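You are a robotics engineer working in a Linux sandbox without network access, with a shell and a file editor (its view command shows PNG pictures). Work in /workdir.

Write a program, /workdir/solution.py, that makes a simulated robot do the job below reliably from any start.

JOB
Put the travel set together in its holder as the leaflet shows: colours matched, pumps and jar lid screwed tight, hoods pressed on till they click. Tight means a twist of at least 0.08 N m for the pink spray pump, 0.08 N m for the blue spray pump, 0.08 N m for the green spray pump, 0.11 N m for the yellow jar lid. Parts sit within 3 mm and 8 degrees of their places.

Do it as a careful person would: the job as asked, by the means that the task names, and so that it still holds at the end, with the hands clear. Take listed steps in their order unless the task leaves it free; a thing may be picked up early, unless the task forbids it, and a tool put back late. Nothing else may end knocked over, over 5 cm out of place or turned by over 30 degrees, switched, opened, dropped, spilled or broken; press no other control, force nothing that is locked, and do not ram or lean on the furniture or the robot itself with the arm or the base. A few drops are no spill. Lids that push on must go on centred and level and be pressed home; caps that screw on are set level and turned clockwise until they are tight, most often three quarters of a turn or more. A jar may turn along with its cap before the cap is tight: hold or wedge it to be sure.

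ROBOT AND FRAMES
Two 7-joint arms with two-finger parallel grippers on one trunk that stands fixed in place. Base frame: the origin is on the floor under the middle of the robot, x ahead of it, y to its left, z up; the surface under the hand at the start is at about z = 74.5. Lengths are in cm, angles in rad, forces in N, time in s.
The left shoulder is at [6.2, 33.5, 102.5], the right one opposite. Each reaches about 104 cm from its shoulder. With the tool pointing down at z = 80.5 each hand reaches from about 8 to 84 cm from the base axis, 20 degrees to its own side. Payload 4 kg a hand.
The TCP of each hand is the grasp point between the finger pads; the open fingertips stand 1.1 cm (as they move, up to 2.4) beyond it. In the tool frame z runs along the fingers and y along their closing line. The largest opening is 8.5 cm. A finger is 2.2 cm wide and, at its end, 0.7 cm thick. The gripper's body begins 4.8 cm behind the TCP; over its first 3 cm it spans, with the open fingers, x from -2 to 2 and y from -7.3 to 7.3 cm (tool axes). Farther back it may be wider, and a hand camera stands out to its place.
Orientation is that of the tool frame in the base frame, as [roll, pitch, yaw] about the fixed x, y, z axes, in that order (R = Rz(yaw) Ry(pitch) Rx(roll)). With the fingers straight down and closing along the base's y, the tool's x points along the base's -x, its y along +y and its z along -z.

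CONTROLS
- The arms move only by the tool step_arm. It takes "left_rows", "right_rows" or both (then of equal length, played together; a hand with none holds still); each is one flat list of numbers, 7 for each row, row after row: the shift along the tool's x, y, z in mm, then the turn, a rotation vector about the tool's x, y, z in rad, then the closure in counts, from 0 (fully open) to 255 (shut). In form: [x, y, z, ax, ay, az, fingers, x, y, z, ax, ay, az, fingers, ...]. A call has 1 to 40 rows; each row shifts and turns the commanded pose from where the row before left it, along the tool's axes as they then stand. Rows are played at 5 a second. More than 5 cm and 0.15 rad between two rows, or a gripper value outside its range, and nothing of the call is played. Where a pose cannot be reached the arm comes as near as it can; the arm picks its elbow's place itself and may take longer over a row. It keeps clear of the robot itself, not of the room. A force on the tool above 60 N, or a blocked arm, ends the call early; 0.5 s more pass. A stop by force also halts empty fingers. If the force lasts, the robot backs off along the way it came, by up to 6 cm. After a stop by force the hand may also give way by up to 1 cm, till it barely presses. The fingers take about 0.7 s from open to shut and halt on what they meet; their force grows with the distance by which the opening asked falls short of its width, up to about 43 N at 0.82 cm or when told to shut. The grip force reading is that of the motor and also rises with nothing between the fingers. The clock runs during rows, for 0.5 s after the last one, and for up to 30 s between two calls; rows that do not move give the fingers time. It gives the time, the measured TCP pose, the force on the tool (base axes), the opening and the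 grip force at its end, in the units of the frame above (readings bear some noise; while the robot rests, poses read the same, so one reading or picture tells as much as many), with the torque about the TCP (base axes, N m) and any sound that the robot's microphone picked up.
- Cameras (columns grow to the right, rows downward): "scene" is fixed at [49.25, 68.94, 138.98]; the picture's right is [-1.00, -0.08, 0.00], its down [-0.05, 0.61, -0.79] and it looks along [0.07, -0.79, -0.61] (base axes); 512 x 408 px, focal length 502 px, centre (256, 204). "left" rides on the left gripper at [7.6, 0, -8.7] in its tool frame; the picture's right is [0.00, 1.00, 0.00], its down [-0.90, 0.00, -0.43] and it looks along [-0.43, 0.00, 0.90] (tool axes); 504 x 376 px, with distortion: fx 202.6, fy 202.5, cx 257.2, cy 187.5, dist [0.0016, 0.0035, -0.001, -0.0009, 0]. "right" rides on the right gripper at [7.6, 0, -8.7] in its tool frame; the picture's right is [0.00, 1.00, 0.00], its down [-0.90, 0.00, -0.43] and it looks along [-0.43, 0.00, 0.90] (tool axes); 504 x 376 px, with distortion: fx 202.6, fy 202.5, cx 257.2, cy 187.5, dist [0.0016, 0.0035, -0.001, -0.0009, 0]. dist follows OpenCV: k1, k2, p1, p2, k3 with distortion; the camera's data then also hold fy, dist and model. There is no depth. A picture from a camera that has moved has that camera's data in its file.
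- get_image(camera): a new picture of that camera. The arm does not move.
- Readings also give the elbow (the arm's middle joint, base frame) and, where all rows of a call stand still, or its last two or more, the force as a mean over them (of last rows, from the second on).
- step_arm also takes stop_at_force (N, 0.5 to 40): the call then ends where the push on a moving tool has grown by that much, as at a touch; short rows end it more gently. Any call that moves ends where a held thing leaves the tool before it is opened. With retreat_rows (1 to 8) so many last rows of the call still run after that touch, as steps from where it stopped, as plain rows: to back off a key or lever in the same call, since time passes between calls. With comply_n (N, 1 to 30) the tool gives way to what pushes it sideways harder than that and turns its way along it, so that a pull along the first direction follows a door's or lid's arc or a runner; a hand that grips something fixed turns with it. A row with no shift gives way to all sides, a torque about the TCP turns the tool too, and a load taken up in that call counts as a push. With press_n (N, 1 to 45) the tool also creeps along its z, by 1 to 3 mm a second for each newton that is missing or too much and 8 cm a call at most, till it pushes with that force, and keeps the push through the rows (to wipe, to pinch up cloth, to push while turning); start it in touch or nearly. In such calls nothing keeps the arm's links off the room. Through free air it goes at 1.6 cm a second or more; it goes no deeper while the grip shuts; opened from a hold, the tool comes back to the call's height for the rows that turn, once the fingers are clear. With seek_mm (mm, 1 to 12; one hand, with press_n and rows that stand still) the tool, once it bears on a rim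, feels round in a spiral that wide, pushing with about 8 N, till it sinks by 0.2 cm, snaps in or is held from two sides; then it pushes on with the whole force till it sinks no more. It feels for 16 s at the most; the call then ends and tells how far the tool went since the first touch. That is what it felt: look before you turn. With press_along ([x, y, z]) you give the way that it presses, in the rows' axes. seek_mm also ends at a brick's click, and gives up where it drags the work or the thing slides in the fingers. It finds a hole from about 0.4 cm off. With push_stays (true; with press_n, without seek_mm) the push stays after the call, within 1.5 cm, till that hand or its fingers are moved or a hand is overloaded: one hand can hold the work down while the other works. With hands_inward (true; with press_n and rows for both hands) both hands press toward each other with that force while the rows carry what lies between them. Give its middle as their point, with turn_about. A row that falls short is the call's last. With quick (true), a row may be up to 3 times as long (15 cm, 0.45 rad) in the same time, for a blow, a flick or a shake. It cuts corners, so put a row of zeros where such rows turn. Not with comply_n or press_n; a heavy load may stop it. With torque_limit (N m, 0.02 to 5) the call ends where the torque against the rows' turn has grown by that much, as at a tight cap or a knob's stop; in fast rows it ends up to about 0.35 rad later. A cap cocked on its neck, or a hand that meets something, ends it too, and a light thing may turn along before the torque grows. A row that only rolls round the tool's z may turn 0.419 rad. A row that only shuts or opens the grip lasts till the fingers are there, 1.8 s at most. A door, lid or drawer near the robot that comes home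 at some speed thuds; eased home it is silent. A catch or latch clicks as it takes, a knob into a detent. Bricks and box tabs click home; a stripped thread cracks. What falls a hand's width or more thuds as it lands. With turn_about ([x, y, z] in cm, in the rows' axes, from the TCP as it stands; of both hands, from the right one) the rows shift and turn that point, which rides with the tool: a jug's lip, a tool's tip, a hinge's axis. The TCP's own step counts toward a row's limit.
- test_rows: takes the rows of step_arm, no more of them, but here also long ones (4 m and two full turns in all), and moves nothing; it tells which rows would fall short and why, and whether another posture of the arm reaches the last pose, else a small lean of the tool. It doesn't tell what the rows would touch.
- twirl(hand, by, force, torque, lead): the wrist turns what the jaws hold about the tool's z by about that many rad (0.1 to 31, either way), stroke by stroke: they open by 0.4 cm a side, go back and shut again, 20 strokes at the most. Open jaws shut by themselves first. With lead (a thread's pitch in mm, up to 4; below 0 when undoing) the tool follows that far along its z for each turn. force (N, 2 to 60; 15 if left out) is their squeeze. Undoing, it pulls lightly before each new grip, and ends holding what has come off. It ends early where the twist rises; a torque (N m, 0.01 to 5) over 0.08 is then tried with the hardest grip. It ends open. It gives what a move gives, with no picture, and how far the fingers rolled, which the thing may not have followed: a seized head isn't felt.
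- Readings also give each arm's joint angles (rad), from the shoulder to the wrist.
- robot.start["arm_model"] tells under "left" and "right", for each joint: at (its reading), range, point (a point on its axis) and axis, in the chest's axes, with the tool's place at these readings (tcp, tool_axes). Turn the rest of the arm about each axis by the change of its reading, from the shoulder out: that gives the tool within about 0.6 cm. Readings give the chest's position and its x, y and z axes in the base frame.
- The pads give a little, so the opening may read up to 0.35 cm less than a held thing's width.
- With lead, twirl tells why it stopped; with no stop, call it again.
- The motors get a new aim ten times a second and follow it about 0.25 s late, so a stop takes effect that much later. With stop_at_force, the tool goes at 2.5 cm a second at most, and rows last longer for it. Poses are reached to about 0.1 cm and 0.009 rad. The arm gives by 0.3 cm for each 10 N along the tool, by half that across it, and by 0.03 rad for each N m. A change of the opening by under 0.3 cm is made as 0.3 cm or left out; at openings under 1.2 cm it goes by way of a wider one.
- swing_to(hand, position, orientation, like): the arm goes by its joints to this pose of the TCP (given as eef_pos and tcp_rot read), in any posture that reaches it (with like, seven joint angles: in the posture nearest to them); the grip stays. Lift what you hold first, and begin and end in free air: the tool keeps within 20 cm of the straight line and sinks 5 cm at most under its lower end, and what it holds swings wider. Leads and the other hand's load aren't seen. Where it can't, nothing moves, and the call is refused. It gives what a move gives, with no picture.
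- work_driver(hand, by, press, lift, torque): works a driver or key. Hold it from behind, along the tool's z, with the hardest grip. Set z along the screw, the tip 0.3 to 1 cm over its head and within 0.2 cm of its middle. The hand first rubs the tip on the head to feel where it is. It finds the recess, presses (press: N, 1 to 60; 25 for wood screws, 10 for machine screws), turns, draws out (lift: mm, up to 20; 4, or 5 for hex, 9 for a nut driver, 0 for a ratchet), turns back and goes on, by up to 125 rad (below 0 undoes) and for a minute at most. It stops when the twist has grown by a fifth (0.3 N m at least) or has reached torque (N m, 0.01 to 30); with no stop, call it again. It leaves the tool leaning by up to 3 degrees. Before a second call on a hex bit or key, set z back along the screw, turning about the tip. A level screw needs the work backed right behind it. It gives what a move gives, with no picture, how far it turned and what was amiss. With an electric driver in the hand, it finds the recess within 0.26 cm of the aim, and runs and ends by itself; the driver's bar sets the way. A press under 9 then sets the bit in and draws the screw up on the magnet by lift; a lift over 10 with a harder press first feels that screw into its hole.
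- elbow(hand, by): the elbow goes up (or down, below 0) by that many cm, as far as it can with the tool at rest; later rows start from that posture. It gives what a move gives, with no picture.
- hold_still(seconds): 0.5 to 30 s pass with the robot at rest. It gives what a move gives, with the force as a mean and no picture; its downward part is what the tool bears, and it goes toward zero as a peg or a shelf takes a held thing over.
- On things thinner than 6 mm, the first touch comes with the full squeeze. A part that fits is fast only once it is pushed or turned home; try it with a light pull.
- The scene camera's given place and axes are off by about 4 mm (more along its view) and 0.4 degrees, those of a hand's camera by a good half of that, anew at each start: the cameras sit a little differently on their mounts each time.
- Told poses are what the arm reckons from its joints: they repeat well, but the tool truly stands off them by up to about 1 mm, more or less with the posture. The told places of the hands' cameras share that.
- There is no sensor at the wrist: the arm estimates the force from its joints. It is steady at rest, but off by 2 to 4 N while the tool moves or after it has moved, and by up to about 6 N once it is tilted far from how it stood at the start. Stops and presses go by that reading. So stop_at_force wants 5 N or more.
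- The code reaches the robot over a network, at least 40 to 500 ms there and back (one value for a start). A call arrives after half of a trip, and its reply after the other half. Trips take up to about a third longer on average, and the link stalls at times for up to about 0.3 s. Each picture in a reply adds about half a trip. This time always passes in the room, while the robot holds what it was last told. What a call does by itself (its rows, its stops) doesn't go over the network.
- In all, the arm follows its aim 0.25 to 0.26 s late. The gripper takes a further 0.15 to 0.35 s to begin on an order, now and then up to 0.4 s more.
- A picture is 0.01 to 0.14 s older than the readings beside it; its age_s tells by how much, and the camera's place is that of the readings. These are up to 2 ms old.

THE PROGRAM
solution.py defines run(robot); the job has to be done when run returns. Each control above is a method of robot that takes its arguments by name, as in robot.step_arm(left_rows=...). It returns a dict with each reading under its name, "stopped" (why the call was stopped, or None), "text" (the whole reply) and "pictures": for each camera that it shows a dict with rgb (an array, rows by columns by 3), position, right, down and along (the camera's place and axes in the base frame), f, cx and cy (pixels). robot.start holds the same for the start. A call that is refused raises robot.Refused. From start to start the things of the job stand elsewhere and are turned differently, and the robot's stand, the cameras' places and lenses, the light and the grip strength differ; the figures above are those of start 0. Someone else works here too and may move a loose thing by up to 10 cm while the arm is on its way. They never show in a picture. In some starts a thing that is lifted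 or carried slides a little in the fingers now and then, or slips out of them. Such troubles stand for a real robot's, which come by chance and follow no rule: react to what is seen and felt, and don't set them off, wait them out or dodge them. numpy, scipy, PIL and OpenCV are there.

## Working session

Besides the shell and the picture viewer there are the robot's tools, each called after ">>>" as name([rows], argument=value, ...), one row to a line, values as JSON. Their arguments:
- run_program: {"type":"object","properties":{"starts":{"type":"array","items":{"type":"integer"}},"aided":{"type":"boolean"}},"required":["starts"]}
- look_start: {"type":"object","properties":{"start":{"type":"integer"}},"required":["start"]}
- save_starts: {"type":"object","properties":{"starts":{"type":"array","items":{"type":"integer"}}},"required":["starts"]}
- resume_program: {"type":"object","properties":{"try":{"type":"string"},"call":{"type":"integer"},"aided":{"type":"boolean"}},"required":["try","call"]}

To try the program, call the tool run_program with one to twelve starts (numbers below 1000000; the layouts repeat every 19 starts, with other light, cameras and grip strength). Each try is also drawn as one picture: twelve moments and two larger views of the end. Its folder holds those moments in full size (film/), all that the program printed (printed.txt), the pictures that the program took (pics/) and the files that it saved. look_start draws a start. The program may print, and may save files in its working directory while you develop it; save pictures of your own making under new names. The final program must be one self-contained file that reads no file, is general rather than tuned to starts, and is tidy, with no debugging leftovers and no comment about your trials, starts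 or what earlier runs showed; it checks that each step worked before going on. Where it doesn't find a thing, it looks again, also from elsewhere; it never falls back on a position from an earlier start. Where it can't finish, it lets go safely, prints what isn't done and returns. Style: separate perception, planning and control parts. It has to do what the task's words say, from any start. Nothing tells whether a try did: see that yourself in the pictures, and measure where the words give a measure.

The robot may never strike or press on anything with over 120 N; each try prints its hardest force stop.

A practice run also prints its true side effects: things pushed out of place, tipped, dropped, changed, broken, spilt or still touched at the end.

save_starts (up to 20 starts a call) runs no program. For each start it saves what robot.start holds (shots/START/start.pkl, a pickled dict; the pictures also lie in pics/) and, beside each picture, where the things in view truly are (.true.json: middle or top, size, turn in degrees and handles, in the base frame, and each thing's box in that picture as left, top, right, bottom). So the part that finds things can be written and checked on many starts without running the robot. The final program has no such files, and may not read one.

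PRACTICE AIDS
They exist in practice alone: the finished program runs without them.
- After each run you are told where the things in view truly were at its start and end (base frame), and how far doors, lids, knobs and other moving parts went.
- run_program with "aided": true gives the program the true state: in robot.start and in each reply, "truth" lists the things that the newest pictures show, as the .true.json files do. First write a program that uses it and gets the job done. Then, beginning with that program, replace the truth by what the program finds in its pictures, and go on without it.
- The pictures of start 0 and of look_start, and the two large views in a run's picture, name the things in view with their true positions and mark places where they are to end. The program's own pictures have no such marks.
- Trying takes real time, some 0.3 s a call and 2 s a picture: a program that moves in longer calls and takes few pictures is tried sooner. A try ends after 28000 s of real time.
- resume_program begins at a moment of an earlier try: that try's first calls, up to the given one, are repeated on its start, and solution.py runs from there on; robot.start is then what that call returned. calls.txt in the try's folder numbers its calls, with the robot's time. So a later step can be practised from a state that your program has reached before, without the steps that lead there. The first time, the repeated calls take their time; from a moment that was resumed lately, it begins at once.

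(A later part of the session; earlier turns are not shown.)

View /workdir/tmp/a.png

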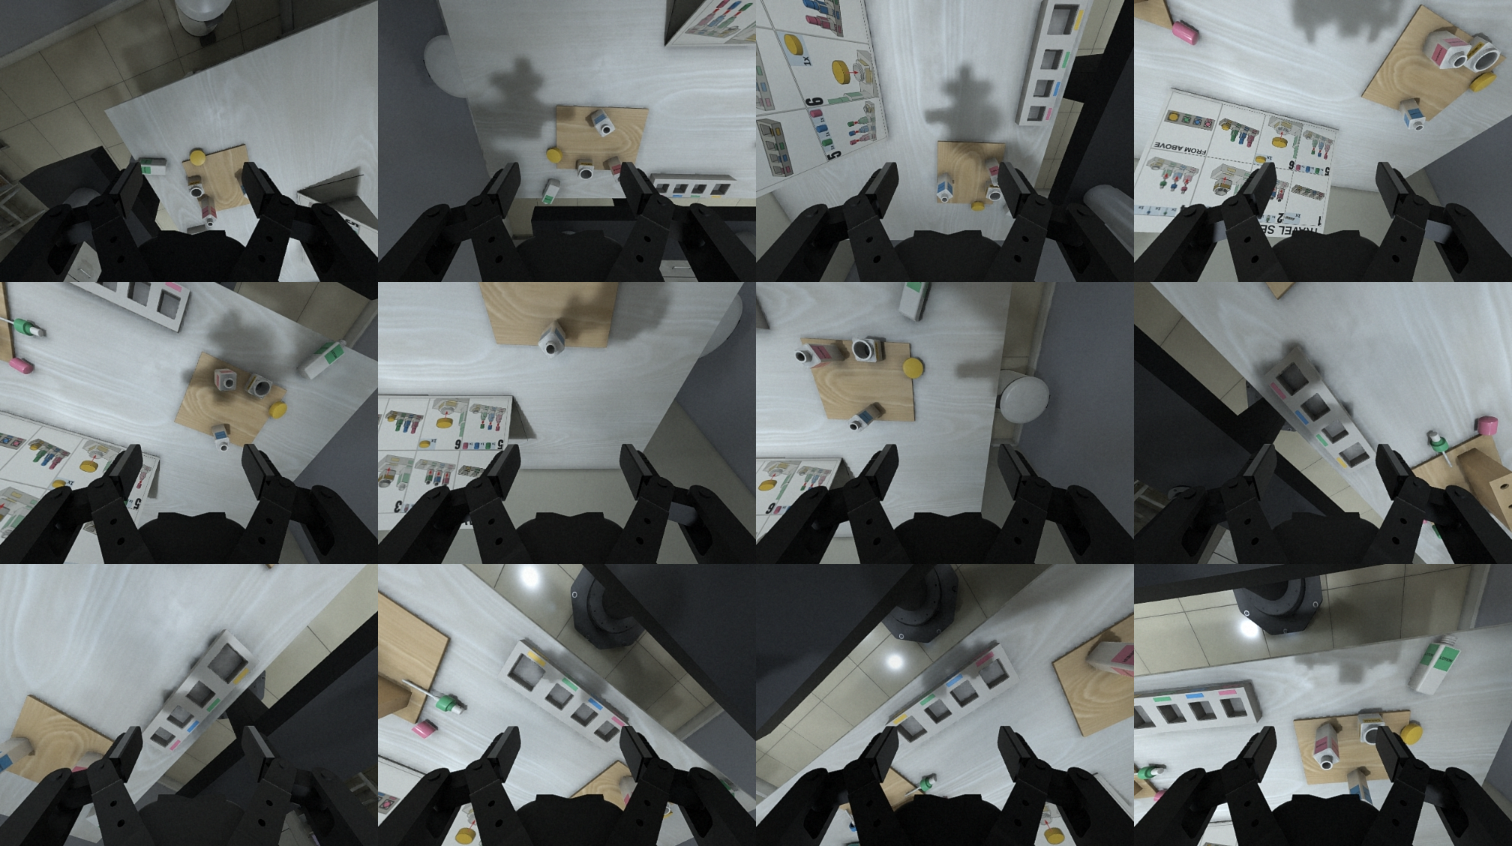

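```bash
cd /workdir && wc -l src/*.py && cat src/c3_scene.py
```

```text
   104 src/a_common.py
   228 src/b_shapes.py
   133 src/c1_view.py
   269 src/c2_fit.py
   468 src/c3_scene.py
    97 src/d1_kin.py
   137 src/d2_space.py
   251 src/d3_grasp.py
   153 src/e1_hand.py
   239 src/e2_moves.py
   187 src/f_job.py
  2266 total
# ======================================================================== perception: the scene

TABLE_HEIGHT = 74.5
GRID_STEP = 0.5
GRID = np.stack(np.meshgrid(np.arange(12, 85, GRID_STEP), np.arange(-75, 75, GRID_STEP), indexing="ij"), -1)
LEAFLET_LEAN, LEAFLET_WIDTH, LEAFLET_LENGTH = np.radians(36), 42.0, 33.0
TOWEL_HEIGHT = 6.5

LEVEL_TURNS = np.array([rot(Z * a) for a in spread(np.pi, 0.07)])
RESTING_TURNS = np.array([rot(Z * a) @ rot(Y * tip) for a in spread(np.pi, 0.2)
                          for tip in (0, 0, 1.2, np.pi / 2, np.pi / 2, 1.95, np.pi)])


@dataclass(eq=False)
class Thing:
    """Something on the table. Its pose is None while it is not known where it is."""

    name: str
    kind: str
    paint: int
    model: Model
    pose: Pose = None
    last_seen: np.ndarray = None
    missed_at: np.ndarray = None
    seat: "Thing" = None
    in_seat: Pose = None
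    fastened: bool = False

    @property
    def is_part(self):
        return self.kind not in ("holder", "board")

    @property
    def is_square(self):
        return self.kind in ("bottle", "jar")

    @property
    def centre(self):
        return self.pose.apply(self.model.anchor)

    @property
    def in_holder(self):
        return self.seat.in_holder @ self.in_seat if self.seat else Pose()

    def flipped(self, pose):
        """The pose with the two ends of the coloured portion exchanged."""
        turn = rot(X * np.pi)
        return pose @ Pose(turn, self.model.anchor - turn @ self.model.anchor)


def make_things():
    things = [Thing("holder", "holder", BLUE, Model(holder_shape())),
              Thing("pump rack", "board", WOOD, Model(rack_shape(), 1.0)),
              Thing("bottle board", "board", WOOD, Model(board_shape(), 1.0))]
    things[0].model.anchor = np.array([POCKETS[BLUE], -2.8, HOLDER_TOP])
    kinds = [("bottle", bottle_shape, (PINK, BLUE, GREEN)), ("jar", jar_shape, (YELLOW,)),
             ("pump", pump_shape, (PINK, BLUE, GREEN)), ("hood", hood_shape, (PINK, BLUE, GREEN)),
             ("lid", lid_shape, (YELLOW,))]
    return things + [Thing(f"{COLOUR_NAMES[paint]} {kind}", kind, paint, Model(shape(paint)))
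                     for kind, shape, paints in kinds for paint in paints]


def plan_votes(views, maps, height):
    """The mean of per-view maps over a level plane, where the views see it."""
    points = np.dstack([GRID, np.full(GRID.shape[:2], height)])
    total, count = 0.0, 0.7
    for view, values in zip(views, maps):
        pixels = view.project(points)
        total = total + sample(values.astype(np.float32), pixels)
        count = count + (view.paints_at(pixels) != NOTHING)
    return total / count


def feature_points(views):
    """Points in space whose looks match between two views."""
    sift, matcher, points = cv2.SIFT_create(800), cv2.BFMatcher(), [np.empty((0, 3))]
    found = [(view,) + sift.detectAndCompute(view.rgb, (view.paints != NOTHING).view(np.uint8))
             for view in views]
    for (a, a_keys, a_looks), (b, b_keys, b_looks) in itertools.combinations(found, 2):
        if min(len(a_keys), len(b_keys)) < 2:
            continue
        pairs = [(a_keys[m.queryIdx].pt, b_keys[m.trainIdx].pt)
                 for m, second in matcher.knnMatch(a_looks, b_looks, k=2) if m.distance < 0.9 * second.distance]
        pairs = np.reshape(pairs, (-1, 2, 2))
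        first, second, base = a.rays(pairs[:, 0]), b.rays(pairs[:, 1]), b.pose.p - a.pose.p
        across = np.cross(first, second)
        ranges = (np.cross(base, second) * across).sum(1) / np.maximum((across ** 2).sum(1), 1e-9)
        good = (np.abs(unit(across) @ base) < 0.4) & (np.linalg.norm(across, axis=1) > 0.15) & (ranges > 8)
        points.append((a.pose.p + ranges[:, None] * first)[good])
    return np.vstack(points)


def find_leaflet(views, table):
    """The leaning card behind the things, as a (shape, pose) pair, or None."""
    points = feature_points(views)
    points = points[(points[:, 2] > table + 3) & (points[:, 2] < table + 28) & (points[:, 0] > 50)]
    best, chosen = 0.0, np.zeros(len(points), bool)
    for yaw in spread(1.1, 0.01) if len(points) else ():
        feet = points @ heading(yaw) - (points[:, 2] - table) * np.tan(LEAFLET_LEAN)
        close = np.abs(feet[:, None] - feet) < 0.5
        if close.sum(1).max() > chosen.sum():
            best, chosen = yaw, close[close.sum(1).argmax()]
    if chosen.sum() < 12:
        return None
    turn = rot(Z * best) @ rot(Y * LEAFLET_LEAN)
    depth, side, _ = ((points[chosen] - table * Z) @ turn).T
    first, last = np.percentile(side, (2, 98))
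    width = max(last - first, 2 * LEAFLET_WIDTH - (last - first))
    card = Shape([box((0, 3), about((first + last) / 2, width), (-2, LEAFLET_LENGTH), WHITE)])
    return card, Pose(turn, table * Z + heading(best) * np.median(depth) / np.cos(LEAFLET_LEAN))


def find_towel(views, table):
    """Columns that fill the space in which all views see the towel's colour, or None."""
    maps, heights, filled = [view.paints == TEAL for view in views], 0, True
    for level in np.arange(0.5, TOWEL_HEIGHT):
        filled = filled & (plan_votes(views, maps, table + level) > 0.5)
        heights = heights + filled
    heights = cv2.resize(heights.astype(np.float32), None, fx=0.2, fy=0.2, interpolation=cv2.INTER_AREA)
    columns = [drum(1.5, (0, heights[i, j]), TEAL, *(GRID[0, 0] + GRID_STEP * (5 * np.array([i, j]) + 2)))
               for i, j in np.argwhere(heights > 1)]
    return (Shape(columns), Pose(p=table * Z)) if columns else None


class Scene:
    """What is known of the things on the table, kept up to date from the hands' views."""

    FOUND = 0.85

    def __init__(self):
        self.things = make_things()
        self.holder, self.parts = self.things[0], [thing for thing in self.things if thing.is_part]
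        self.table = TABLE_HEIGHT
        self.leaflet = self.towel = None
        self.random = np.random.default_rng(0)

    @property
    def seated(self):
        return [part for part in self.parts if part.seat]

    def part(self, kind, paint):
        return next(thing for thing in self.things if (thing.kind, thing.paint) == (kind, paint))

    def bodies(self, *without):
        known = [(t.model.shape, t.pose) for t in self.things if t.pose is not None and t not in without]
        return known + ([self.leaflet] if self.leaflet else [])

    def ground_at(self, point):
        """The height of the table or of the board at this place."""
        for thing in self.things:
            if thing.kind == "board" and thing.pose is not None:
                if np.all(np.abs(thing.pose.local(point)[:2]) < thing.model.shape.high[:2]):
                    return self.table + BOARD_TOP
        return self.table

    def put(self, thing, pose):
        """Records a thing's pose (None: unknown). What is seated on it goes along."""
        thing.pose = pose
        if pose is not None:
            thing.last_seen = thing.centre
        for rider in self.things:
            if rider.seat is thing:
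                self.put(rider, pose and pose @ rider.in_seat)

    def seat(self, part, pose):
        """Records that a part sits on its base at this pose."""
        part.seat = self.base_of(part)
        part.in_seat = part.seat.pose.inverse() @ pose
        self.put(part, pose)

    def unseat(self, part, pose):
        """Records that a part is loose, and so all that was on it."""
        self.put(part, pose)
        part.seat, part.fastened = None, False
        for rider in self.seated:
            if rider.seat is part:
                self.unseat(rider, rider.pose)

    def base_of(self, part):
        kind = FITS[part.kind].base
        return self.holder if kind == "holder" else self.part(kind, part.paint)

    def has_base(self, part):
        """Whether what the part goes on is ready and known to be there."""
        base = self.base_of(part)
        return base.pose is not None and (base.fastened or not base.is_part)

    def goal(self, part):
        """The pose in which a part comes to rest when it is set on its base."""
        base, fit = self.base_of(part), FITS[part.kind]
        foot = base.pose.apply(X * POCKETS[part.paint]) if base is self.holder else base.pose.p
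        return Pose(self.holder.pose.R, foot + Z * fit.set_at)

    def views_of(self, point, views, most=6):
        showing = [view for view in views if view.sees(point)]
        return sorted(showing, key=lambda view: -view.scale_at(point))[:most]

    def rate(self, thing, pose, views):
        """How well the views bear out a pose: about 1.5 for a right one, under 1 for a wrong one."""
        coloured, plain, _ = edge_support(thing.model, pose, views, self.bodies(thing))
        return coloured + plain

    def seeds(self, thing, views):
        """Places where the views show the thing's colour unaccounted for, and a mislaid part's own place."""
        cues, peaks = [(thing.paint, (1.3, 2.2, 3.2, 5.5, 6.3), 0.4)], []
        if thing.is_part and thing.last_seen is not None and self.has_base(thing):
            peaks.append(self.goal(thing).apply(thing.model.anchor))
        if thing.kind == "jar":
            cues.append((HOLE, (4.3, 5.1), 0.8))
        elif not thing.is_part:
            cues = [(WOOD, (BOARD_TOP,), 5.0) if thing.kind == "board" else (BLUE, (HOLDER_TOP,), 0.4)]
        for paint, heights, blur in cues if views else ():
            maps = [self.unexplained(view, paint, thing) for view in views]
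            votes = np.array([cv2.GaussianBlur(plan_votes(views, maps, self.table + height), (0, 0), blur / GRID_STEP)
                              for height in heights])
            best = votes.max(0)
            tops = np.argwhere((best >= cv2.dilate(best, np.ones((9, 9)))) & (best > 0.1))
            for i, j in sorted(tops, key=lambda top: -best[tuple(top)])[:5]:
                height = heights[votes[:, i, j].argmax()] - 1.8 * (paint == HOLE)
                peaks.append(np.append(GRID[i, j], self.table + height))
        return peaks

    def unexplained(self, view, paint, thing):
        if paint == HOLE:
            marked = (view.hollows(thing.model.opening * view.scale_at(view.pose.p * (1, 1, 0) + self.table * Z)) > 0)
            marked &= view.paints != NOTHING
        else:
            marked = view.paints == paint
        pixels = np.argwhere(marked)[:, ::-1]
        bodies = [body for body in self.bodies(thing) if paint in body[0].paint and body is not self.leaflet]
        for shift in ((0, 0), (2, 0), (-2, 0), (0, 2), (0, -2)) if bodies else ():
            taken = cast(bodies, view.pose.p, view.rays(pixels + shift))[1] == paint
            marked[pixels[taken, 1], pixels[taken, 0]] = False
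            pixels = pixels[~taken]
        if self.leaflet:
            depths = cast([self.leaflet], view.pose.p, view.rays(pixels))[0]
            on_card = view.pose.p[2] + np.minimum(depths, 999) * view.rays(pixels)[:, 2] > self.table + 2
            marked[pixels[on_card, 1], pixels[on_card, 0]] = False
        return marked

    def search(self, thing, views, near):
        """The best (rating, pose) of a thing near a place."""
        model, others, views = thing.model, self.bodies(thing), self.views_of(near, views)
        if not views:
            return 0.0, None
        evidence = Evidence(model, views, others, near, model.shape.radius + 3, self.table)
        if thing.is_part:
            poses = climb(evidence, RESTING_TURNS, near, 1.2, 0.35, self.random)
        else:
            near = np.append(near[:2], self.table + model.anchor[2])
            poses = climb(evidence, LEVEL_TURNS, near, (X + Y) * model.step * 3, Z * 0.1, self.random)
        distinct = []
        for pose in poses:
            column = 2 if thing.is_part else 0
            if len(distinct) < 3 and all(p.R[:, column] @ pose.R[:, column] < 0.94 for p in distinct):
                distinct.append(pose)
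        if thing.is_square:
            distinct.append(thing.flipped(distinct[0]))
        results = [self.polish(thing, pose, views) for pose in distinct]
        areas = evidence(np.array([pose.R for _, pose in results]), np.array([pose.p for _, pose in results]))
        shares = np.clip(areas / model.visible_area, -1, 1.2)
        return max(((rating + 0.5 * (share - 0.8), pose) for (rating, pose), share in zip(results, shares)),
                   key=lambda result: result[0])

    def polish(self, thing, pose, views):
        """Refines a pose; a thing that seems to rest squarely on its ground is taken to do so."""
        model, others = thing.model, self.bodies(thing)
        pose = refine(model, pose, views, others, FREE if thing.is_part else FLAT)
        rating, settled = self.rate(thing, pose, views), self.settled(thing, pose)
        if settled is not None:
            settled = refine(model, settled, views, others, FLAT, reaches=(3, 2.5, 2))
            settled_rating = self.rate(thing, settled, views)
            if settled_rating > rating - 0.12:
                return max(rating, settled_rating), settled
        return rating, pose

    def settled(self, thing, pose):
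        """The nearest pose that lies or stands squarely on the ground, if one is near."""
        if not thing.is_part:
            return None
        anchor, shape = thing.model.anchor, thing.model.shape
        up = pose.R[2]
        if thing.is_square or abs(up[2]) > 0.7:
            level = np.sign(up) * (np.abs(up) == np.abs(up).max())
        else:
            level = unit(up * (1, 1, 0))
        turn, centre = pose.R @ turn_onto(level, up), pose.apply(anchor)
        below = {1: anchor[2] - shape.low[2], -1: shape.high[2] - anchor[2], 0: shape.high[0]}[round(level[2])]
        height = self.ground_at(centre) + below
        if angle_between(level, up) > 0.25 or abs(centre[2] - height) > 0.35:
            return None
        return Pose(turn, np.append(centre[:2], height) - turn @ anchor)

    def find(self, things, views):
        """Looks for lost things in the views. Of rivals for one spot the best rated gets it."""
        for paint in dict.fromkeys(thing.paint for thing in things):
            lost = [thing for thing in things if thing.paint == paint and thing.pose is None and not thing.seat]
            options = [(*self.search(thing, views, seed), thing, seed)
                       for thing in lost for seed in self.seeds(thing, views)]
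            while options:
                rating, pose, thing, _ = max(options, key=lambda option: option[0])
                if rating < self.FOUND - 0.25 * (thing.kind == "board"):
                    if rating > 0.4 and thing.last_seen is None:
                        thing.last_seen = pose.apply(thing.model.anchor)
                    break
                self.put(thing, pose)
                reach = thing.model.shape.radius + 3
                options = [(*self.search(other, views, seed), other, seed)
                           if np.linalg.norm(seed - thing.centre) < reach else (score, found, other, seed)
                           for score, found, other, seed in options if other is not thing]

    def find_holder(self, views):
        """Finds the empty holder. The cameras are tuned on each candidate before it is judged."""
        options = [self.search(self.holder, views, seed) for seed in self.seeds(self.holder, views)]
        for _, pose in sorted((option for option in options if option[1]), key=lambda option: -option[0])[:2]:
            self.put(self.holder, pose)
            self.calibrate(views)
            if self.rate(self.holder, self.holder.pose, self.views_of(self.holder.centre, views)) > self.FOUND:
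                return
            self.put(self.holder, None)
            for view in views:
                view.camera.correction = Pose()

    def calibrate(self, views):
        """Corrects the cameras' told poses so that their views of the holder agree."""
        cameras = list(dict.fromkeys(view.camera for view in views))
        self.put(self.holder, refine(self.holder.model, self.holder.pose, views, self.bodies(self.holder), FLAT,
                                     calibrate=cameras, reaches=(6, 5, 4, 3, 3, 2.5, 2, 2)))

    def find_fixtures(self, views):
        """Looks for the leaflet, the towel and the boards, as far as they are not known."""
        self.leaflet = self.leaflet or find_leaflet(views, self.table)
        self.towel = self.towel or find_towel(views, self.table)
        self.find([thing for thing in self.things if thing.kind == "board"], views)

    def assume_leaflet(self):
        """Puts a wide card close behind all things, in case the leaflet was not made out."""
        foot = max(thing.last_seen[0] for thing in self.things if thing.last_seen is not None) + 8
        self.leaflet = self.leaflet or (Shape([box((0, 3), about(0, 120), (-2, LEAFLET_LENGTH), WHITE)]),
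                                        Pose(rot(Y * LEAFLET_LEAN), (foot, 0, self.table)))

    def review(self, views):
        """Checks the loose parts that close views show, and looks in them for the lost ones."""
        for part in self.parts:
            if part.pose is None or part.seat:
                continue
            close = [view for view in self.views_of(part.centre, views) if view.scale_at(part.centre) > 5.5]
            expected, share = presence(part.model, part.pose, close, self.bodies(part))
            if len(close) > 1 and expected > 150:
                rating, pose = self.polish(part, part.pose, close) if share > 0.4 else (0.0, None)
                self.put(part, pose if rating > self.FOUND else None)
        self.find(self.parts, views)

    def pinpoint(self, part, views):
        """Fits a loose part afresh in views taken around it. Tells whether it is there."""
        near = part.centre
        rating, pose = max(self.polish(part, part.pose, views), self.search(part, views, near),
                           key=lambda result: result[0])
        self.put(part, None)
        for rival in self.parts:
            if rival.paint == part.paint and not rival.seat and rival is not part:
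                rival_rating, rival_pose = self.search(rival, views, near)
                if rival_rating > max(rating + 0.1, self.FOUND) and (
                        pose is None or np.linalg.norm(rival_pose.apply(rival.model.anchor) - near) < 1.2):
                    self.put(rival, rival_pose)
                    return False
        if rating > self.FOUND:
            self.put(part, self.open_end_down(part, pose, views) if part.kind in ("hood", "lid") else pose)
        return part.pose is not None

    def open_end_down(self, cap, pose, views):
        """Of a cap's two poses with the same outline, the one whose open end is the dark one."""
        pose = pose if pose.axis[2] > 0 else cap.flipped(pose)
        bottom, top = (end_brightness(cap.model, pose, views, self.bodies(cap), end) for end in (False, True))
        limit = 0.62 if pose.axis[2] > 0.7 else 0.45
        return cap.flipped(pose) if (limit if top is None else top) < (bottom or limit) else pose

    def whole_set(self):
        """The holder and all that is seated in it as one thing."""
        solids = list(self.holder.model.shape.solids)
        for part in self.seated:
            shape = part.model.shape
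            solids += [(is_round, centre + part.in_holder.p, half, paint)
                       for is_round, centre, half, paint in itertools.compress(shape.solids, ~shape.thin)]
        whole = Thing("set", "holder", BLUE, Model(Shape(solids)))
        whole.model.anchor = self.holder.model.anchor
        return whole

    def track_set(self, views):
        """Follows the holder with all that is in it, also when it was moved."""
        whole, pose, options = self.whole_set(), self.holder.pose, [(self.FOUND, None)]
        self.put(self.holder, None)
        if pose is not None and views:
            rating, pose = self.polish(whole, pose, views)
            if rating > self.FOUND and presence(whole.model, pose, views, self.bodies())[1] > 0.7:
                return self.put(self.holder, pose)
            options += [(rating, pose), self.search(whole, views, self.holder.last_seen)]
        options += [self.search(whole, views, seed) for seed in self.seeds(whole, views)]
        self.put(self.holder, max(options, key=lambda option: option[0])[1])

    def in_place(self, part, pose):
        """Whether a part at this pose sits on its base, fastened or not."""
        if not self.has_base(part):
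            return False
        offset, fit = pose.p - self.goal(part).p, FITS[part.kind]
        return (np.hypot(*offset[:2]) < 0.4 and fit.home_at - fit.set_at - 0.3 < offset[2] < 0.35
                and angle_between(pose.axis, Z) < 0.13)

    def check_seated(self, focus, views):
        """Checks the seated parts: closely the one that the views were taken for, the others for being there."""
        for part in self.seated:
            if part.seat is None:
                continue
            fit, others = FITS[part.kind], self.bodies(part)
            pose = refine(part.model, part.pose, views, others, SEATED)
            expected, share = presence(part.model, pose, views, others)
            if expected > (100 if part is focus else 300) and share < 0.35:
                self.unseat(part, None)
            elif part is focus and not self.in_place(part, pose):
                self.unseat(part, pose)
            elif part is focus:
                home = self.goal(part).p[2] + fit.home_at - fit.set_at
                part.fastened &= part.is_square or pose.p[2] < home + 0.3
                place = np.append(pose.apply(part.model.anchor)[:2], home if part.fastened else pose.p[2])
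                self.seat(part, Pose(rot(Z * pose.yaw), place))

    def drift(self, thing, views):
        """The small motion that takes a part or the set to where one hand now sees it; None if it is gone."""
        model = self.whole_set().model if thing is self.holder else thing.model
        others = self.bodies(thing, *(self.seated if thing is self.holder else ()))
        pose = refine(model, thing.pose, views, others, NEARBY, reaches=(5, 4, 3, 2.5, 2))
        expected, share = presence(model, pose, views[-1:], others)
        if expected < 40:
            return Pose()
        if share > 0.6 and np.linalg.norm(pose.apply(model.anchor) - thing.centre) < 0.5:
            return pose @ thing.pose.inverse()
        return None

    def slid_pose(self, part, held, view, earlier_tool):
        """Where a part has slid to between the fingers, as the hand's own camera shows it; None if it has not.

        One view tells little about distance and tilt. So the part is sought the way that its weight has pulled
        it since an earlier pose of the tool, and is taken to have swung only if nothing else fits.
        """
        model, views, near = part.model, [view.from_tool()], held.apply(part.model.anchor)

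        def rated(pose, doubt, way):
            frame = np.column_stack([np.cross(Y, way), Y, way])
            pose = refine(model, pose, views, [], doubt, frame, reaches=(3, 2.5, 2))
            coloured, plain, _ = edge_support(model, pose, views, [])
            share = presence(model, pose, views, [])[1]
            return coloured + plain + 2 * share - 0.4 * np.linalg.norm(pose.apply(model.anchor) - near), coloured, pose

        ray = unit((near - views[0].pose.p) * (1, 0, 1))
        across, downs = np.cross(Y, ray), [unit(-tool.R[2] * (1, 0, 1)) for tool in (earlier_tool, view.tool)]
        shifts = [(across, by) for by in sorted(np.linspace(-1.2, 1.2, 9), key=abs)]
        shifts += itertools.product(downs[:1 + (angle_between(*downs) > 0.3)], np.arange(0.3, 1.6, 0.3))
        options = [rated(held.shifted(way * by), SLIDING, way) for way, by in shifts]
        rating, coloured, pose = max(options, key=lambda option: option[0] + 0.1 * (option is options[0]))
        if rating < 2.6:
            turns = np.array([rot(Y * angle) @ held.R for angle in spread(1.6, 0.03)])
            evidence = Evidence(model, views, [], near, model.shape.radius + 3)
            found = climb(evidence, turns, near, 0.6 * across, 0.15 * Y, self.random)
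            swung = [rated(pose, SWINGING, ray) for pose in found[:40:10]]
            swung = [option for option in swung if held.gap_to(option[2])[1] > 0.3]
            rating, coloured, pose = max([(rating + 0.4, coloured, pose)] + swung, key=lambda option: option[0])
        slid = np.linalg.norm((pose.apply(model.anchor) - near)[::2]) > 0.2 or held.gap_to(pose)[1] > 0.3
        return pose if slid and coloured > 0.35 else None
```

```bash
cd /workdir && cat src/f_job.py
```

```text
# ======================================================================== the job

MOST_ATTEMPTS = 8


class Job:
    """Puts the set together part by part, in the leaflet's order."""

    def __init__(self, robot):
        self.scene = Scene()
        self.handler = Handler(robot, self.scene)
        self.hands = self.handler.hands
        self.surveys = 0

    def planner(self, part, spread):
        return Planner(self.scene, self.hands, part, spread)

    def survey(self, hands):
        """Views of the whole table, each time from other places."""
        offset = self.scene.random.uniform(-4, 4, 3) * (1, 1, 0.5) * (self.surveys > 0)
        self.surveys += 1
        return [view for hand in hands
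                for view in self.handler.views_from(hand, survey_poses(hand.kinematics.outward, offset))]

    def look_around(self, hand, thing, point, count, distance):
        return self.handler.views_from(hand, viewpoints(self.scene, hand, thing, point, count, distance))

    def hand_for(self, point, leeway):
        """The hand that holds something, else the one at work unless the point is too far over to the other's side."""
        return max(self.hands, key=lambda hand: hand.kinematics.outward * point[1] / 2
                   + leeway * (not hand.parked) + 1000 * bool(hand.load))

    def take_stock(self):
        """Finds all things, and tunes the cameras on the holder."""
        scene, views = self.scene, []
        for hand in sorted(self.hands, key=lambda hand: -hand.kinematics.outward * hand.pose.p[1]):
            self.handler.park(hand)
        while scene.holder.pose is None:
            if self.surveys == 3:
                raise Setback("the holder is nowhere to be seen")
            views = self.survey(self.hands)
            scene.find_holder(views)
        scene.find_fixtures(views)
        middle = scene.holder.pose.apply(Z * HOLDER_TOP)
        close = [view for hand in self.hands[::-1] for view in self.look_around(hand, scene.holder, middle, 4, 3)]
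        if scene.drift(scene.holder, close) is not None:
            scene.calibrate(close + views)
        scene.find(scene.parts, views)
        scene.assume_leaflet()

    def inspect_set(self, part):
        """Looks at the holder where a part belongs, and farther afield if it is gone. Returns the views."""
        scene = self.scene
        for attempt in range(5):
            known = scene.holder.pose is not None
            point = (scene.holder.pose.apply((POCKETS[part.paint], 0, 4)) if known else scene.holder.last_seen)
            hand = self.hand_for(point, 14)
            if known or attempt < 2:
                views = self.look_around(hand, scene.holder, point, 3, 7 if known else 10)
            else:
                views = self.survey([hand] if hand.load else self.hands)
            scene.track_set(views)
            if known and scene.holder.pose is not None:
                scene.check_seated(part, views)
                return views
        raise Setback("the holder is nowhere to be seen")

    def locate(self, part):
        """Looks at a loose part from close by, and farther afield if it is not where it was."""
        scene = self.scene
        for attempt in range(5):
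            if part.pose is None and (attempt >= 2 or part.last_seen is None):
                scene.find(scene.parts, self.survey(self.hands))
                if part.pose is None and (attempt >= 2 or part.last_seen is None):
                    break
            point, known = part.last_seen, part.pose is not None
            hand = self.hand_for(0.7 * point + 0.3 * scene.goal(part).p, 3)
            views = self.look_around(hand, part, point, 3, 6 if known else 10)
            scene.review(views)
            if part.pose is not None and np.linalg.norm(part.centre - point) < 4 and scene.pinpoint(part, views):
                return
        raise Setback(f"the {part.name} is nowhere to be seen")

    def bring(self, part, spread):
        """Takes a loose part to its place: out of a tight spot first, and by way of a free one to change the grip."""
        for moves in range(4):
            self.locate(part)
            if self.scene.in_place(part, part.pose):
                return self.scene.seat(part, part.pose)
            planner = self.planner(part, spread)
            if transfer := planner.plan(moves):
                self.handler.pick(part, transfer)
                if transfer.rest is None:
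                    return self.deliver(transfer.hand, part, spread)
                self.handler.set_down(transfer.hand, self.planner(part, spread), transfer.rest)
            elif nudge := planner.nudge():
                self.handler.drag(part, *nudge)
            else:
                break
        raise Setback(f"no grip takes the {part.name} to its place")

    def deliver(self, hand, part, spread):
        """Seats the part in the hand, after a fresh look at the holder if that turns out to have moved."""
        try:
            self.handler.insert(hand, self.planner(part, spread))
        except Setback:
            if self.scene.holder.pose is not None or not hand.load:
                raise
            self.inspect_set(part)
            if not self.scene.has_base(part):
                raise
            self.handler.insert(hand, self.planner(part, spread))

    def fasten(self, part, spread, again):
        if part.is_square or part.kind == "hood" and self.handler.heard_click():
            return True
        planner = self.planner(part, spread)
        plan = planner.pressing() if part.kind == "hood" else planner.stroke()
        if plan is None:
            raise Setback(f"no hand gets at the {part.name}")
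        if part.kind == "hood":
            return self.handler.press(*plan)
        self.handler.screw(part, *plan, ease_first=again)
        return True

    def advance(self, part, spread):
        """Does what is left to do for one part and checks it."""
        scene, fit = self.scene, FITS[part.kind]
        for hand in self.hands:
            hand.sounds = ""
        again = part.seat is not None
        if not again:
            self.bring(part, spread)
        part.fastened = self.fasten(part, spread, again)
        if part.fastened:
            scene.seat(part, Pose(part.pose.R, scene.goal(part).p + Z * (fit.home_at - fit.set_at)))
        self.inspect_set(part)

    def empty_hands(self):
        """Puts down whatever is still held: as planned for a change of grip, or else just as it hangs."""
        for hand in self.hands:
            if hand.load:
                planner = self.planner(hand.load, 0.0)
                rests = list(planner.resting_poses()) + list(planner.hanging_poses(hand.pose @ hand.grip.held))
                rest = next((rest for rest in rests if planner.best_pose(hand, hand.grip, rest)[0] < 15), None)
                if rest:
                    self.handler.set_down(hand, planner, rest)
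                else:
                    self.handler.lower(hand, hand.pose.p[2] - self.scene.table)

    def is_due(self, part):
        base = self.scene.base_of(part)
        return not part.fastened and (base.fastened or not base.is_part)

    def assemble(self):
        self.take_stock()
        attempts, steps, troubled = dict.fromkeys(self.scene.parts, 0), list(FITS), False
        while due := [part for part in attempts if self.is_due(part) and attempts[part] < MOST_ATTEMPTS]:
            part = min(due, key=lambda part: (steps.index(part.kind), attempts[part]))
            attempts[part] += 1
            try:
                if troubled or self.scene.holder.pose is None:
                    self.empty_hands()
                    self.scene.find(self.scene.parts, self.inspect_set(part))
                troubled = False
                if self.is_due(part):
                    self.advance(part, 0.6 * (attempts[part] - 1))
            except Setback as setback:
                troubled = True
                print(f"{part.name}: {setback}")

    def clear_away(self):
        self.empty_hands()
        for hand in self.hands:
            hand.opening = hand.OPEN
            self.handler.park(hand)


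def run(robot):
    job = Job(robot)
    for stage in (job.assemble, job.clear_away):
        try:
            stage()
        except Setback as setback:
            print(setback)
    undone = [part.name for part in job.scene.parts if not part.fastened]
    print(f"Not done: {', '.join(undone)}." if undone else "The travel set is complete.")
```

```bash
cd /workdir && cat dev/rp.py && cat src/c2_fit.py
```

```text
"""offline replay of a traced run: R=Run('017_start0'); R.scene(i) state before picture i; R.view(i)"""
import sys,time,pickle,glob; sys.path.insert(0,'/workdir/dev')
from ov import *; from view import sheet, load as loadim
G=build(); globals().update(G)
np.set_printoptions(suppress=True,linewidth=200,precision=2)
def PP(x): return None if x is None else Pose(*x)
class Run:
    def __init__(s,name):
        s.dir='/workdir/runs/'+name; s.L,s.states=pickle.load(open(s.dir+'/log.pkl','rb')); s.cams={h:Camera() for h in('left','right')}
        s.start=int(name.split('start')[1].split('_')[0]); s.cache={}
        s.files=sorted((f for f in glob.glob(s.dir+'/pics/*.png') if not f.split('/')[-1].startswith('000')),key=lambda f:int(f.split('/')[-1].split('_')[0]))
    def idx(s,n): return next(i for i,l in enumerate(s.L) if l['n']>=n)
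    def between(s,a,b): return [i for i,l in enumerate(s.L) if a<=l['n']<=b]
    def scene(s,i,cams=True):
        st=s.L[i]['state']; S=Scene()
        for t,(p,ls,seated,ins,f) in zip(S.things,st['things']):
            t.pose,t.last_seen,t.in_seat,t.fastened=PP(p),ls,PP(ins),f
            if seated: t.seat=S.base_of(t)
        S.leaflet,S.towel=[x and (Shape(list(x[0])),PP(x[1])) for x in st['fix']]
        if cams:
            for h,c in zip(('left','right'),st['cams']): s.cams[h].correction=PP(c)
        return S
    def load(s,i,S):
        l=s.L[i]; x=l['state']['loads'][l['cam']=='right']
        return x and (next(t for t in S.things if t.name==x[0]),PP(x[1]),x[2])
    def view(s,i):
        if i not in s.cache:
            l=s.L[i]; h=l['cam']; r=l['read']; pic=dict(l['pic'],rgb=loadim(s.files[i]))
            s.cache[i]=View(pic,s.cams[h],Pose(Rotation.from_euler('xyz',r[h+'_tcp_rot']).as_matrix(),r[h+'_eef_pos']),r[h+'_finger_gap'])
        return s.cache[i]
    def truth(s,i,t):
        for j in range(i,-1,-1):
            for v in s.L[j]['truth'] or ():
                n=v['name']
                if n.split()[-1]==t.name.split()[-1] and (not t.is_part or n.split()[0]==t.name.split()[0]): return v
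    def err(s,i,t,pose):
        v=s.truth(i,t)
        if pose is None or v is None: return 'None'
        return '%s %.0f/%s'%(np.round((pose.apply(t.model.shape.middle)-v['centre'])*10).astype(int),np.degrees(angle_between(pose.axis,Z)),v.get('tilt'))
# ======================================================================== perception: model fitting

GRAZING = 0.25


class Model:
    """A shape with the sample points by which it is compared with pictures."""

    def __init__(self, shape, step=0.4):
        self.shape, self.step = shape, step
        self.edges = shape.edges(step * 0.75)
        self.patches = {paint: shape.surface(step, shape.paint == paint)
                        for paint in sorted(set(shape.paint)) if paint >= HOLE}
        self.colours = [paint for paint in self.patches if paint != HOLE]
        points, areas = map(np.vstack, zip(*(self.patches[paint] for paint in self.colours)))
        self.anchor = np.average(points, axis=0, weights=np.linalg.norm(areas, axis=1))
        slant = unit(np.array([0.5, 0.3, 1.0]))
        self.visible_area = sum(np.maximum(areas @ slant - GRAZING * np.linalg.norm(areas, axis=1), 0).sum()
                                for _, areas in self.patches.values())
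        self.opening = 2 * shape.half[shape.paint == HOLE, 0].max(initial=0)
        self.tube = np.array([shape.centre[i] + Z * level for i in np.flatnonzero(shape.thin)
                              for level in spread(shape.half[i, 2], step / 2)]).reshape(-1, 3)
        self.hull = np.vstack([self.edges[0][::3], self.tube - 0.1 * Z])
        self.outline = shape.skin(0.7 * step + 0.4)


class Evidence:
    """Rates many poses at once by how much of a model's colour the views show, in square cm."""

    def __init__(self, model, views, others, near, reach, floor=-np.inf):
        self.model, self.floor, self.layers = model, floor, []
        for view in views:
            maps = self.maps(view, others, near, reach)
            self.layers.append((view.pose, view.lens @ view.pose.R.T, maps))

    def maps(self, view, others, near, reach):
        covered = np.zeros(view.paints.shape, np.uint8)
        middle, span = view.project(near), reach * view.scale_at(near) * 1.5
        low, high = (np.clip(middle + way * span, 0, view.size).astype(int) // 2 for way in (-1, 1))
        if others and np.all(high > low):
            rays = view.rays(pixel_grid(low, high - low) * 2 + 0.5)
            depths, paints = cast(others, view.pose.p, rays)
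            ahead = ((depths < np.linalg.norm(near - view.pose.p) - 0.5)
                     & (view.pose.p[2] + np.minimum(depths, 999) * rays[:, 2] > near[2] - 0.3))
            taken = np.isin(paints, list(self.model.patches))
            patch = (ahead | taken).reshape((high - low)[::-1]).repeat(2, 0).repeat(2, 1)
            covered[2 * low[1]:2 * high[1], 2 * low[0]:2 * high[0]] = patch
        known = (view.paints != NOTHING) & (cv2.dilate(covered, np.ones((3, 3))) == 0)
        maps = {}
        for paint in self.model.colours:
            alike = (view.paints == BLACK) | ({paint, WOOD} == {YELLOW, WOOD}) & (view.paints == WOOD)
            maps[paint] = np.where(view.paints == paint, 1.0, np.where(alike, -0.3, -1.0))
        if self.model.opening:
            maps[HOLE] = view.hollows(self.model.opening * view.scale_at(near))
        if len(self.model.tube):
            maps[WHITE] = view.streaks(0.5 * view.scale_at(near))
        return {paint: cv2.GaussianBlur((value * known).astype(np.float32), (0, 0), 0.7)
                for paint, value in maps.items()}

    def __call__(self, turns, places):
        total = np.zeros(len(places))
        for camera, lens, maps in self.layers:
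            eyes = np.einsum("nj,njk->nk", camera.p - places, turns)
            ranges = np.linalg.norm(eyes - self.model.anchor, axis=1, keepdims=True)
            matrices, origins = (lens @ turns).transpose(0, 2, 1), (places - camera.p) @ lens.T

            def lookup(paint, points):
                seen = points @ matrices + origins[:, None]
                return sample(maps[paint], seen[..., :2] / np.maximum(seen[..., 2:], 1e-3))

            for paint, (points, areas) in self.model.patches.items():
                facing = (eyes @ areas.T - (points * areas).sum(1)) / ranges
                facing = np.maximum(facing - GRAZING * np.linalg.norm(areas, axis=1), 0)
                total += (facing * lookup(paint, points)).sum(1)
            if len(self.model.tube):
                total += 2.0 * lookup(WHITE, self.model.tube).mean(1)
        sunk = self.floor - 0.2 - (turns[:, 2] @ self.model.hull.T).min(1) - places[:, 2]
        return total / max(len(self.layers), 1) - 2 * np.maximum(sunk, 0)


def climb(evidence, turns, near, stride, swing, random):
    """Improves all the given orientations by random steps. Returns the best poses, best first."""
    anchor = evidence.model.anchor
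    middles = near + random.normal(size=(len(turns), 3)) * stride * 0.5

    def rate(turns, middles):
        return evidence(turns, middles - turns @ anchor)

    scores = rate(turns, middles)
    for shrink in np.geomspace(1, 0.07, 48):
        size = shrink * random.uniform(0.2, 1, (len(turns), 1))
        twist = random.normal(size=middles.shape) * swing * size * random.integers(0, 2, size.shape)
        new_turns = Rotation.from_rotvec(twist).as_matrix() @ turns
        new_middles = middles + random.normal(size=middles.shape) * stride * size
        new_scores = rate(new_turns, new_middles)
        better = new_scores > scores
        turns = np.where(better[:, None, None], new_turns, turns)
        middles = np.where(better[:, None], new_middles, middles)
        scores = np.maximum(scores, new_scores)
        order = np.argsort(-scores)[:max(40, round(len(scores) * 0.97))]
        turns, middles, scores = turns[order], middles[order], scores[order]
    return [Pose(turn, middle - turn @ anchor) for turn, middle in zip(turns, middles)]


class Outline:
    """The edges of a model that one view shows, each matched with an edge in the picture."""

    def __init__(self, model, pose, view, others, reach):
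        self.view = view
        self.predict(model, pose, others)
        self.offsets, self.strengths = np.zeros((2, len(self.points)))
        if len(self.points):
            self.match(reach)

    def predict(self, model, pose, others):
        view, bodies = self.view, [(model.shape, pose)] + others
        eye = view.pose.p
        upright = np.vstack([model.shape.flanks(pose.local(eye), model.step * 0.75), model.tube])
        points, tangents, faces = map(np.vstack, zip(model.edges, (upright, 0 * upright + Z, 0 * upright)))
        tube = np.arange(len(points)) >= len(points) - len(model.tube)
        open_to_view = np.abs((unit(pose.local(eye) - points) * faces).sum(1)) >= GRAZING * faces.sum(1)
        points, tangents = pose.apply(points), tangents @ pose.R.T
        pixels, rays = view.project(points), unit(points - eye)
        normals = unit(view.project(points + 0.02 * tangents) - pixels)[:, ::-1] * (1, -1)
        keep = open_to_view & (np.abs((rays * tangents).sum(1)) < 0.93)
        for side in (-2, 2):
            keep &= view.paints_at(pixels + side * normals) != NOTHING
        ranges = np.linalg.norm(points - eye, axis=1) - np.where(tube, 0.6, 0.08)
        keep[keep] = cast(bodies, eye, rays[keep])[0] > ranges[keep]
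        points, pixels, normals, tube = points[keep], pixels[keep], normals[keep], tube[keep]
        before, after = (cast(bodies, eye, view.rays(pixels + side * normals))[1] for side in (-1.2, 1.2))
        own = np.isin(np.arange(TEAL + 1), list(model.patches))
        flip = own[after] & (~own[before] | (after == HOLE))
        inner, outer = np.where(flip, after, before), np.where(flip, before, after)
        self.points, self.pixels, self.tube = points, pixels, tube
        self.normals = np.where(flip[:, None], -normals, normals)
        self.paints = np.where(own[inner] & (inner != outer) & ~tube, inner, WHITE)
        self.coloured = self.paints >= PINK

    def match(self, reach):
        steps = np.arange(-reach - 2, reach + 2.1, 0.5)
        lines = self.pixels[:, None] + steps[:, None] * self.normals[:, None]
        along = self.normals[:, None, ::-1] * (1, -1)
        profiles = np.mean([sample(self.view.rgb, lines + k * along) for k in (-1, 0, 1)], axis=0)
        light = profiles.mean((1, 2))[:, None] + 10
        slope = (profiles[:, 6:-2] - profiles[:, 2:-6]) / light[..., None]
        met, paints = self.view.paints_at(lines), self.paints[:, None]
        inside = (met == paints) | (paints == YELLOW) & (met == WOOD)
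        leaves = (inside[:, :-8] | inside[:, 2:-6] | inside[:, 4:-4]) & (met[:, 8:] != paints)
        colour = np.maximum(-(slope * TINTS[paints]).sum(2), 0)
        plain = np.where(paints == HOLE, np.maximum(slope.mean(2), 0), np.abs(slope.mean(2)))
        response = np.where(self.coloured[:, None], colour, plain)
        if self.tube.any():
            response[self.tube] = self.ridges(lines[self.tube, 4:-4], self.normals[self.tube])
        steps = steps[4:-4]
        peak = np.zeros(response.shape, bool)
        peak[:, 1:-1] = (response[:, 1:-1] >= response[:, :-2]) & (response[:, 1:-1] > response[:, 2:])
        merit = np.minimum(response, 0.3) * peak * (leaves | ~self.coloured[:, None])
        best = np.clip(np.argmax(merit * np.exp(-(steps / reach) ** 2), axis=1), 1, len(steps) - 2)
        rows = np.arange(len(best))
        left, middle, right = (response[rows, best + k] for k in (-1, 0, 1))
        fraction = np.clip((right - left) / np.maximum(4 * middle - 2 * left - 2 * right, 1e-6), -0.5, 0.5)
        self.offsets = steps[best] + 0.5 * fraction
        self.strengths = np.clip((merit[rows, best] - 0.02) / np.where(self.coloured, 0.05, 0.12), 0, 1)

    def ridges(self, lines, normals):
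        """How much the picture along each line is brighter or darker than on both sides of it."""
        width = 1.2 + 0.22 * self.view.scale_at(self.points[self.tube].mean(0))
        along = normals[:, None, ::-1] * (1, -1)
        left, middle, right = (
            np.log(np.mean([sample(self.view.rgb, lines + side * width * normals[:, None] + k * along)
                            for k in (-2, -1, 0, 1, 2)], axis=0)[..., 1:].mean(2) + 15) for side in (-1, 0, 1))
        contrast = middle - (left + right) / 2
        return np.maximum(np.maximum(contrast, -0.6 * contrast) - 0.3 * np.abs(left - right), 0)

    def support(self, tolerance=1.2):
        """How well each edge point is borne out by the picture (0 to 1)."""
        return self.strengths / (1 + (self.offsets / tolerance) ** 4)

    def equations(self, pivot, tolerance):
        """Weighted offsets and their derivatives by the thing's and by the camera's motion."""
        camera = self.view.pose
        seen = camera.local(self.points)
        across = self.normals * np.diag(self.view.lens)[:2] / seen[:, 2:]
        slope = np.column_stack([across, -(across * seen[:, :2]).sum(1) / seen[:, 2]])
        in_room = slope @ camera.R.T
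        weights = np.sqrt(self.support(tolerance) * np.where((self.paints == WHITE) & ~self.tube, 0.3, 1.0))[:, None]
        return (weights[:, 0] * self.offsets,
                weights * np.hstack([np.cross(self.points - pivot, in_room), in_room]),
                -weights * np.hstack([np.cross(seen, slope), slope]))


FREE = np.array([0.5, 0.5, 0.5, 1.0, 1.0, 1.0])
FLAT = np.array([1e-4, 1e-4, 0.5, 1.0, 1.0, 1e-3])
SEATED = np.array([0.1, 0.1, 0.1, 0.3, 0.3, 0.3])
NEARBY = np.array([0.004, 0.004, 0.04, 0.1, 0.1, 0.06])
SLIDING = np.array([0.003, 0.003, 0.003, 0.02, 0.05, 0.15])
SWINGING = np.array([0.01, 0.1, 0.01, 0.3, 0.05, 0.05])
MOUNT = np.array([0.005, 0.005, 0.005, 0.2, 0.2, 0.3])
PIXEL_DOUBT = 1.5


def refine(model, pose, views, others, doubt=FREE, frame=np.eye(3), calibrate=(),
           reaches=(5, 4, 3, 2.5, 2.5, 2)):
    """Moves a pose till the model's edges lie on those in the views.

    doubt is how far the pose may be off (three turns, three shifts, along the axes of frame).
    The cameras named in calibrate are corrected along with it.
    """
    start, axes = pose, np.kron(np.eye(2), frame.T)
    prior = np.diag(1 / np.concatenate([doubt] + [MOUNT] * len(calibrate)))
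    prior[:6, :6] = prior[:6, :6] @ axes
    for reach in reaches:
        pivot = pose.apply(model.anchor)
        drift = [rotvec(pose.R @ start.R.T), pivot - start.apply(model.anchor)]
        drift += [part for c in calibrate for part in (rotvec(c.correction.R), c.correction.p)]
        matrix, target = [prior * PIXEL_DOUBT], [-prior @ np.concatenate(drift) * PIXEL_DOUBT]
        for view in views:
            offsets, by_thing, by_camera = Outline(model, pose, view, others, reach).equations(pivot, reach / 2)
            matrix.append(np.hstack([by_thing] + [by_camera * (c is view.camera) for c in calibrate]))
            target.append(offsets)
        step = np.linalg.lstsq(np.vstack(matrix), np.concatenate(target), rcond=None)[0].reshape(-1, 2, 3)
        turn = rot(step[0, 0])
        pose = Pose(turn @ pose.R, pivot + step[0, 1] + turn @ (pose.p - pivot))
        for camera, (twist, shift) in zip(calibrate, step[1:]):
            camera.correction = camera.correction @ Pose(rot(twist), shift)
    return pose


def edge_support(model, pose, views, others):
    """The shares of coloured and of plain edge points that the views bear out, and the former's count."""
    outlines = [Outline(model, pose, view, others, 2.5) for view in views]
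    support = np.concatenate([outline.support() for outline in outlines])
    coloured = np.concatenate([outline.coloured for outline in outlines])
    return (support[coloured].sum() / (coloured.sum() + 5),
            support[~coloured].sum() / ((~coloured).sum() + 5), int(coloured.sum()))


def facing_points(points, normals, view, others):
    """Which surface points a view shows, and not too slantwise."""
    rays = points - view.pose.p
    seen = ((-unit(rays) * normals).sum(1) > 0.3) & view.sees(points)
    return seen & (cast(others, view.pose.p, unit(rays))[0] > np.linalg.norm(rays, axis=1) - 0.1)


def presence(model, pose, views, others):
    """How many pixels of its colours a thing should fill in the views, and the share that it does."""
    expected = matched = 0.0
    for view, paint in itertools.product(views, model.colours):
        points, areas = pose.apply(model.patches[paint][0]), model.patches[paint][1] @ pose.R.T
        seen = facing_points(points, unit(areas), view, others + [(model.shape, pose)])
        pixels = (unit(view.pose.p - points) * areas).sum(1) * seen * view.scale_at(pose.p) ** 2
        met = view.paints_at(view.project(points))
        expected += pixels[met != BLACK].sum()
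        matched += pixels[(met == paint) | (paint == YELLOW) & (met == WOOD) & (model.opening > 0)].sum()
    return expected, matched / max(expected, 1.0)


def end_brightness(model, pose, views, others, top):
    """How bright one end of a cap looks beside the rest of it; None if no view shows that end."""
    points, areas = model.patches[model.colours[0]]
    on_end = (areas[:, 2] * (1 if top else -1) > 0) & (np.hypot(*points[:, :2].T) < 0.85 * model.shape.high[0])
    points, normals, ratios = pose.apply(points), unit(areas) @ pose.R.T, []
    for view in views:
        seen = facing_points(points, normals, view, others)
        if (seen & on_end).sum() > 0.4 * on_end.sum():
            light = sample(view.rgb, view.project(points)[None])[0].mean(1)
            ratios.append(np.percentile(light[seen & on_end], 15) / np.percentile(light[seen], 75))
    return float(np.mean(ratios)) if ratios else None
```

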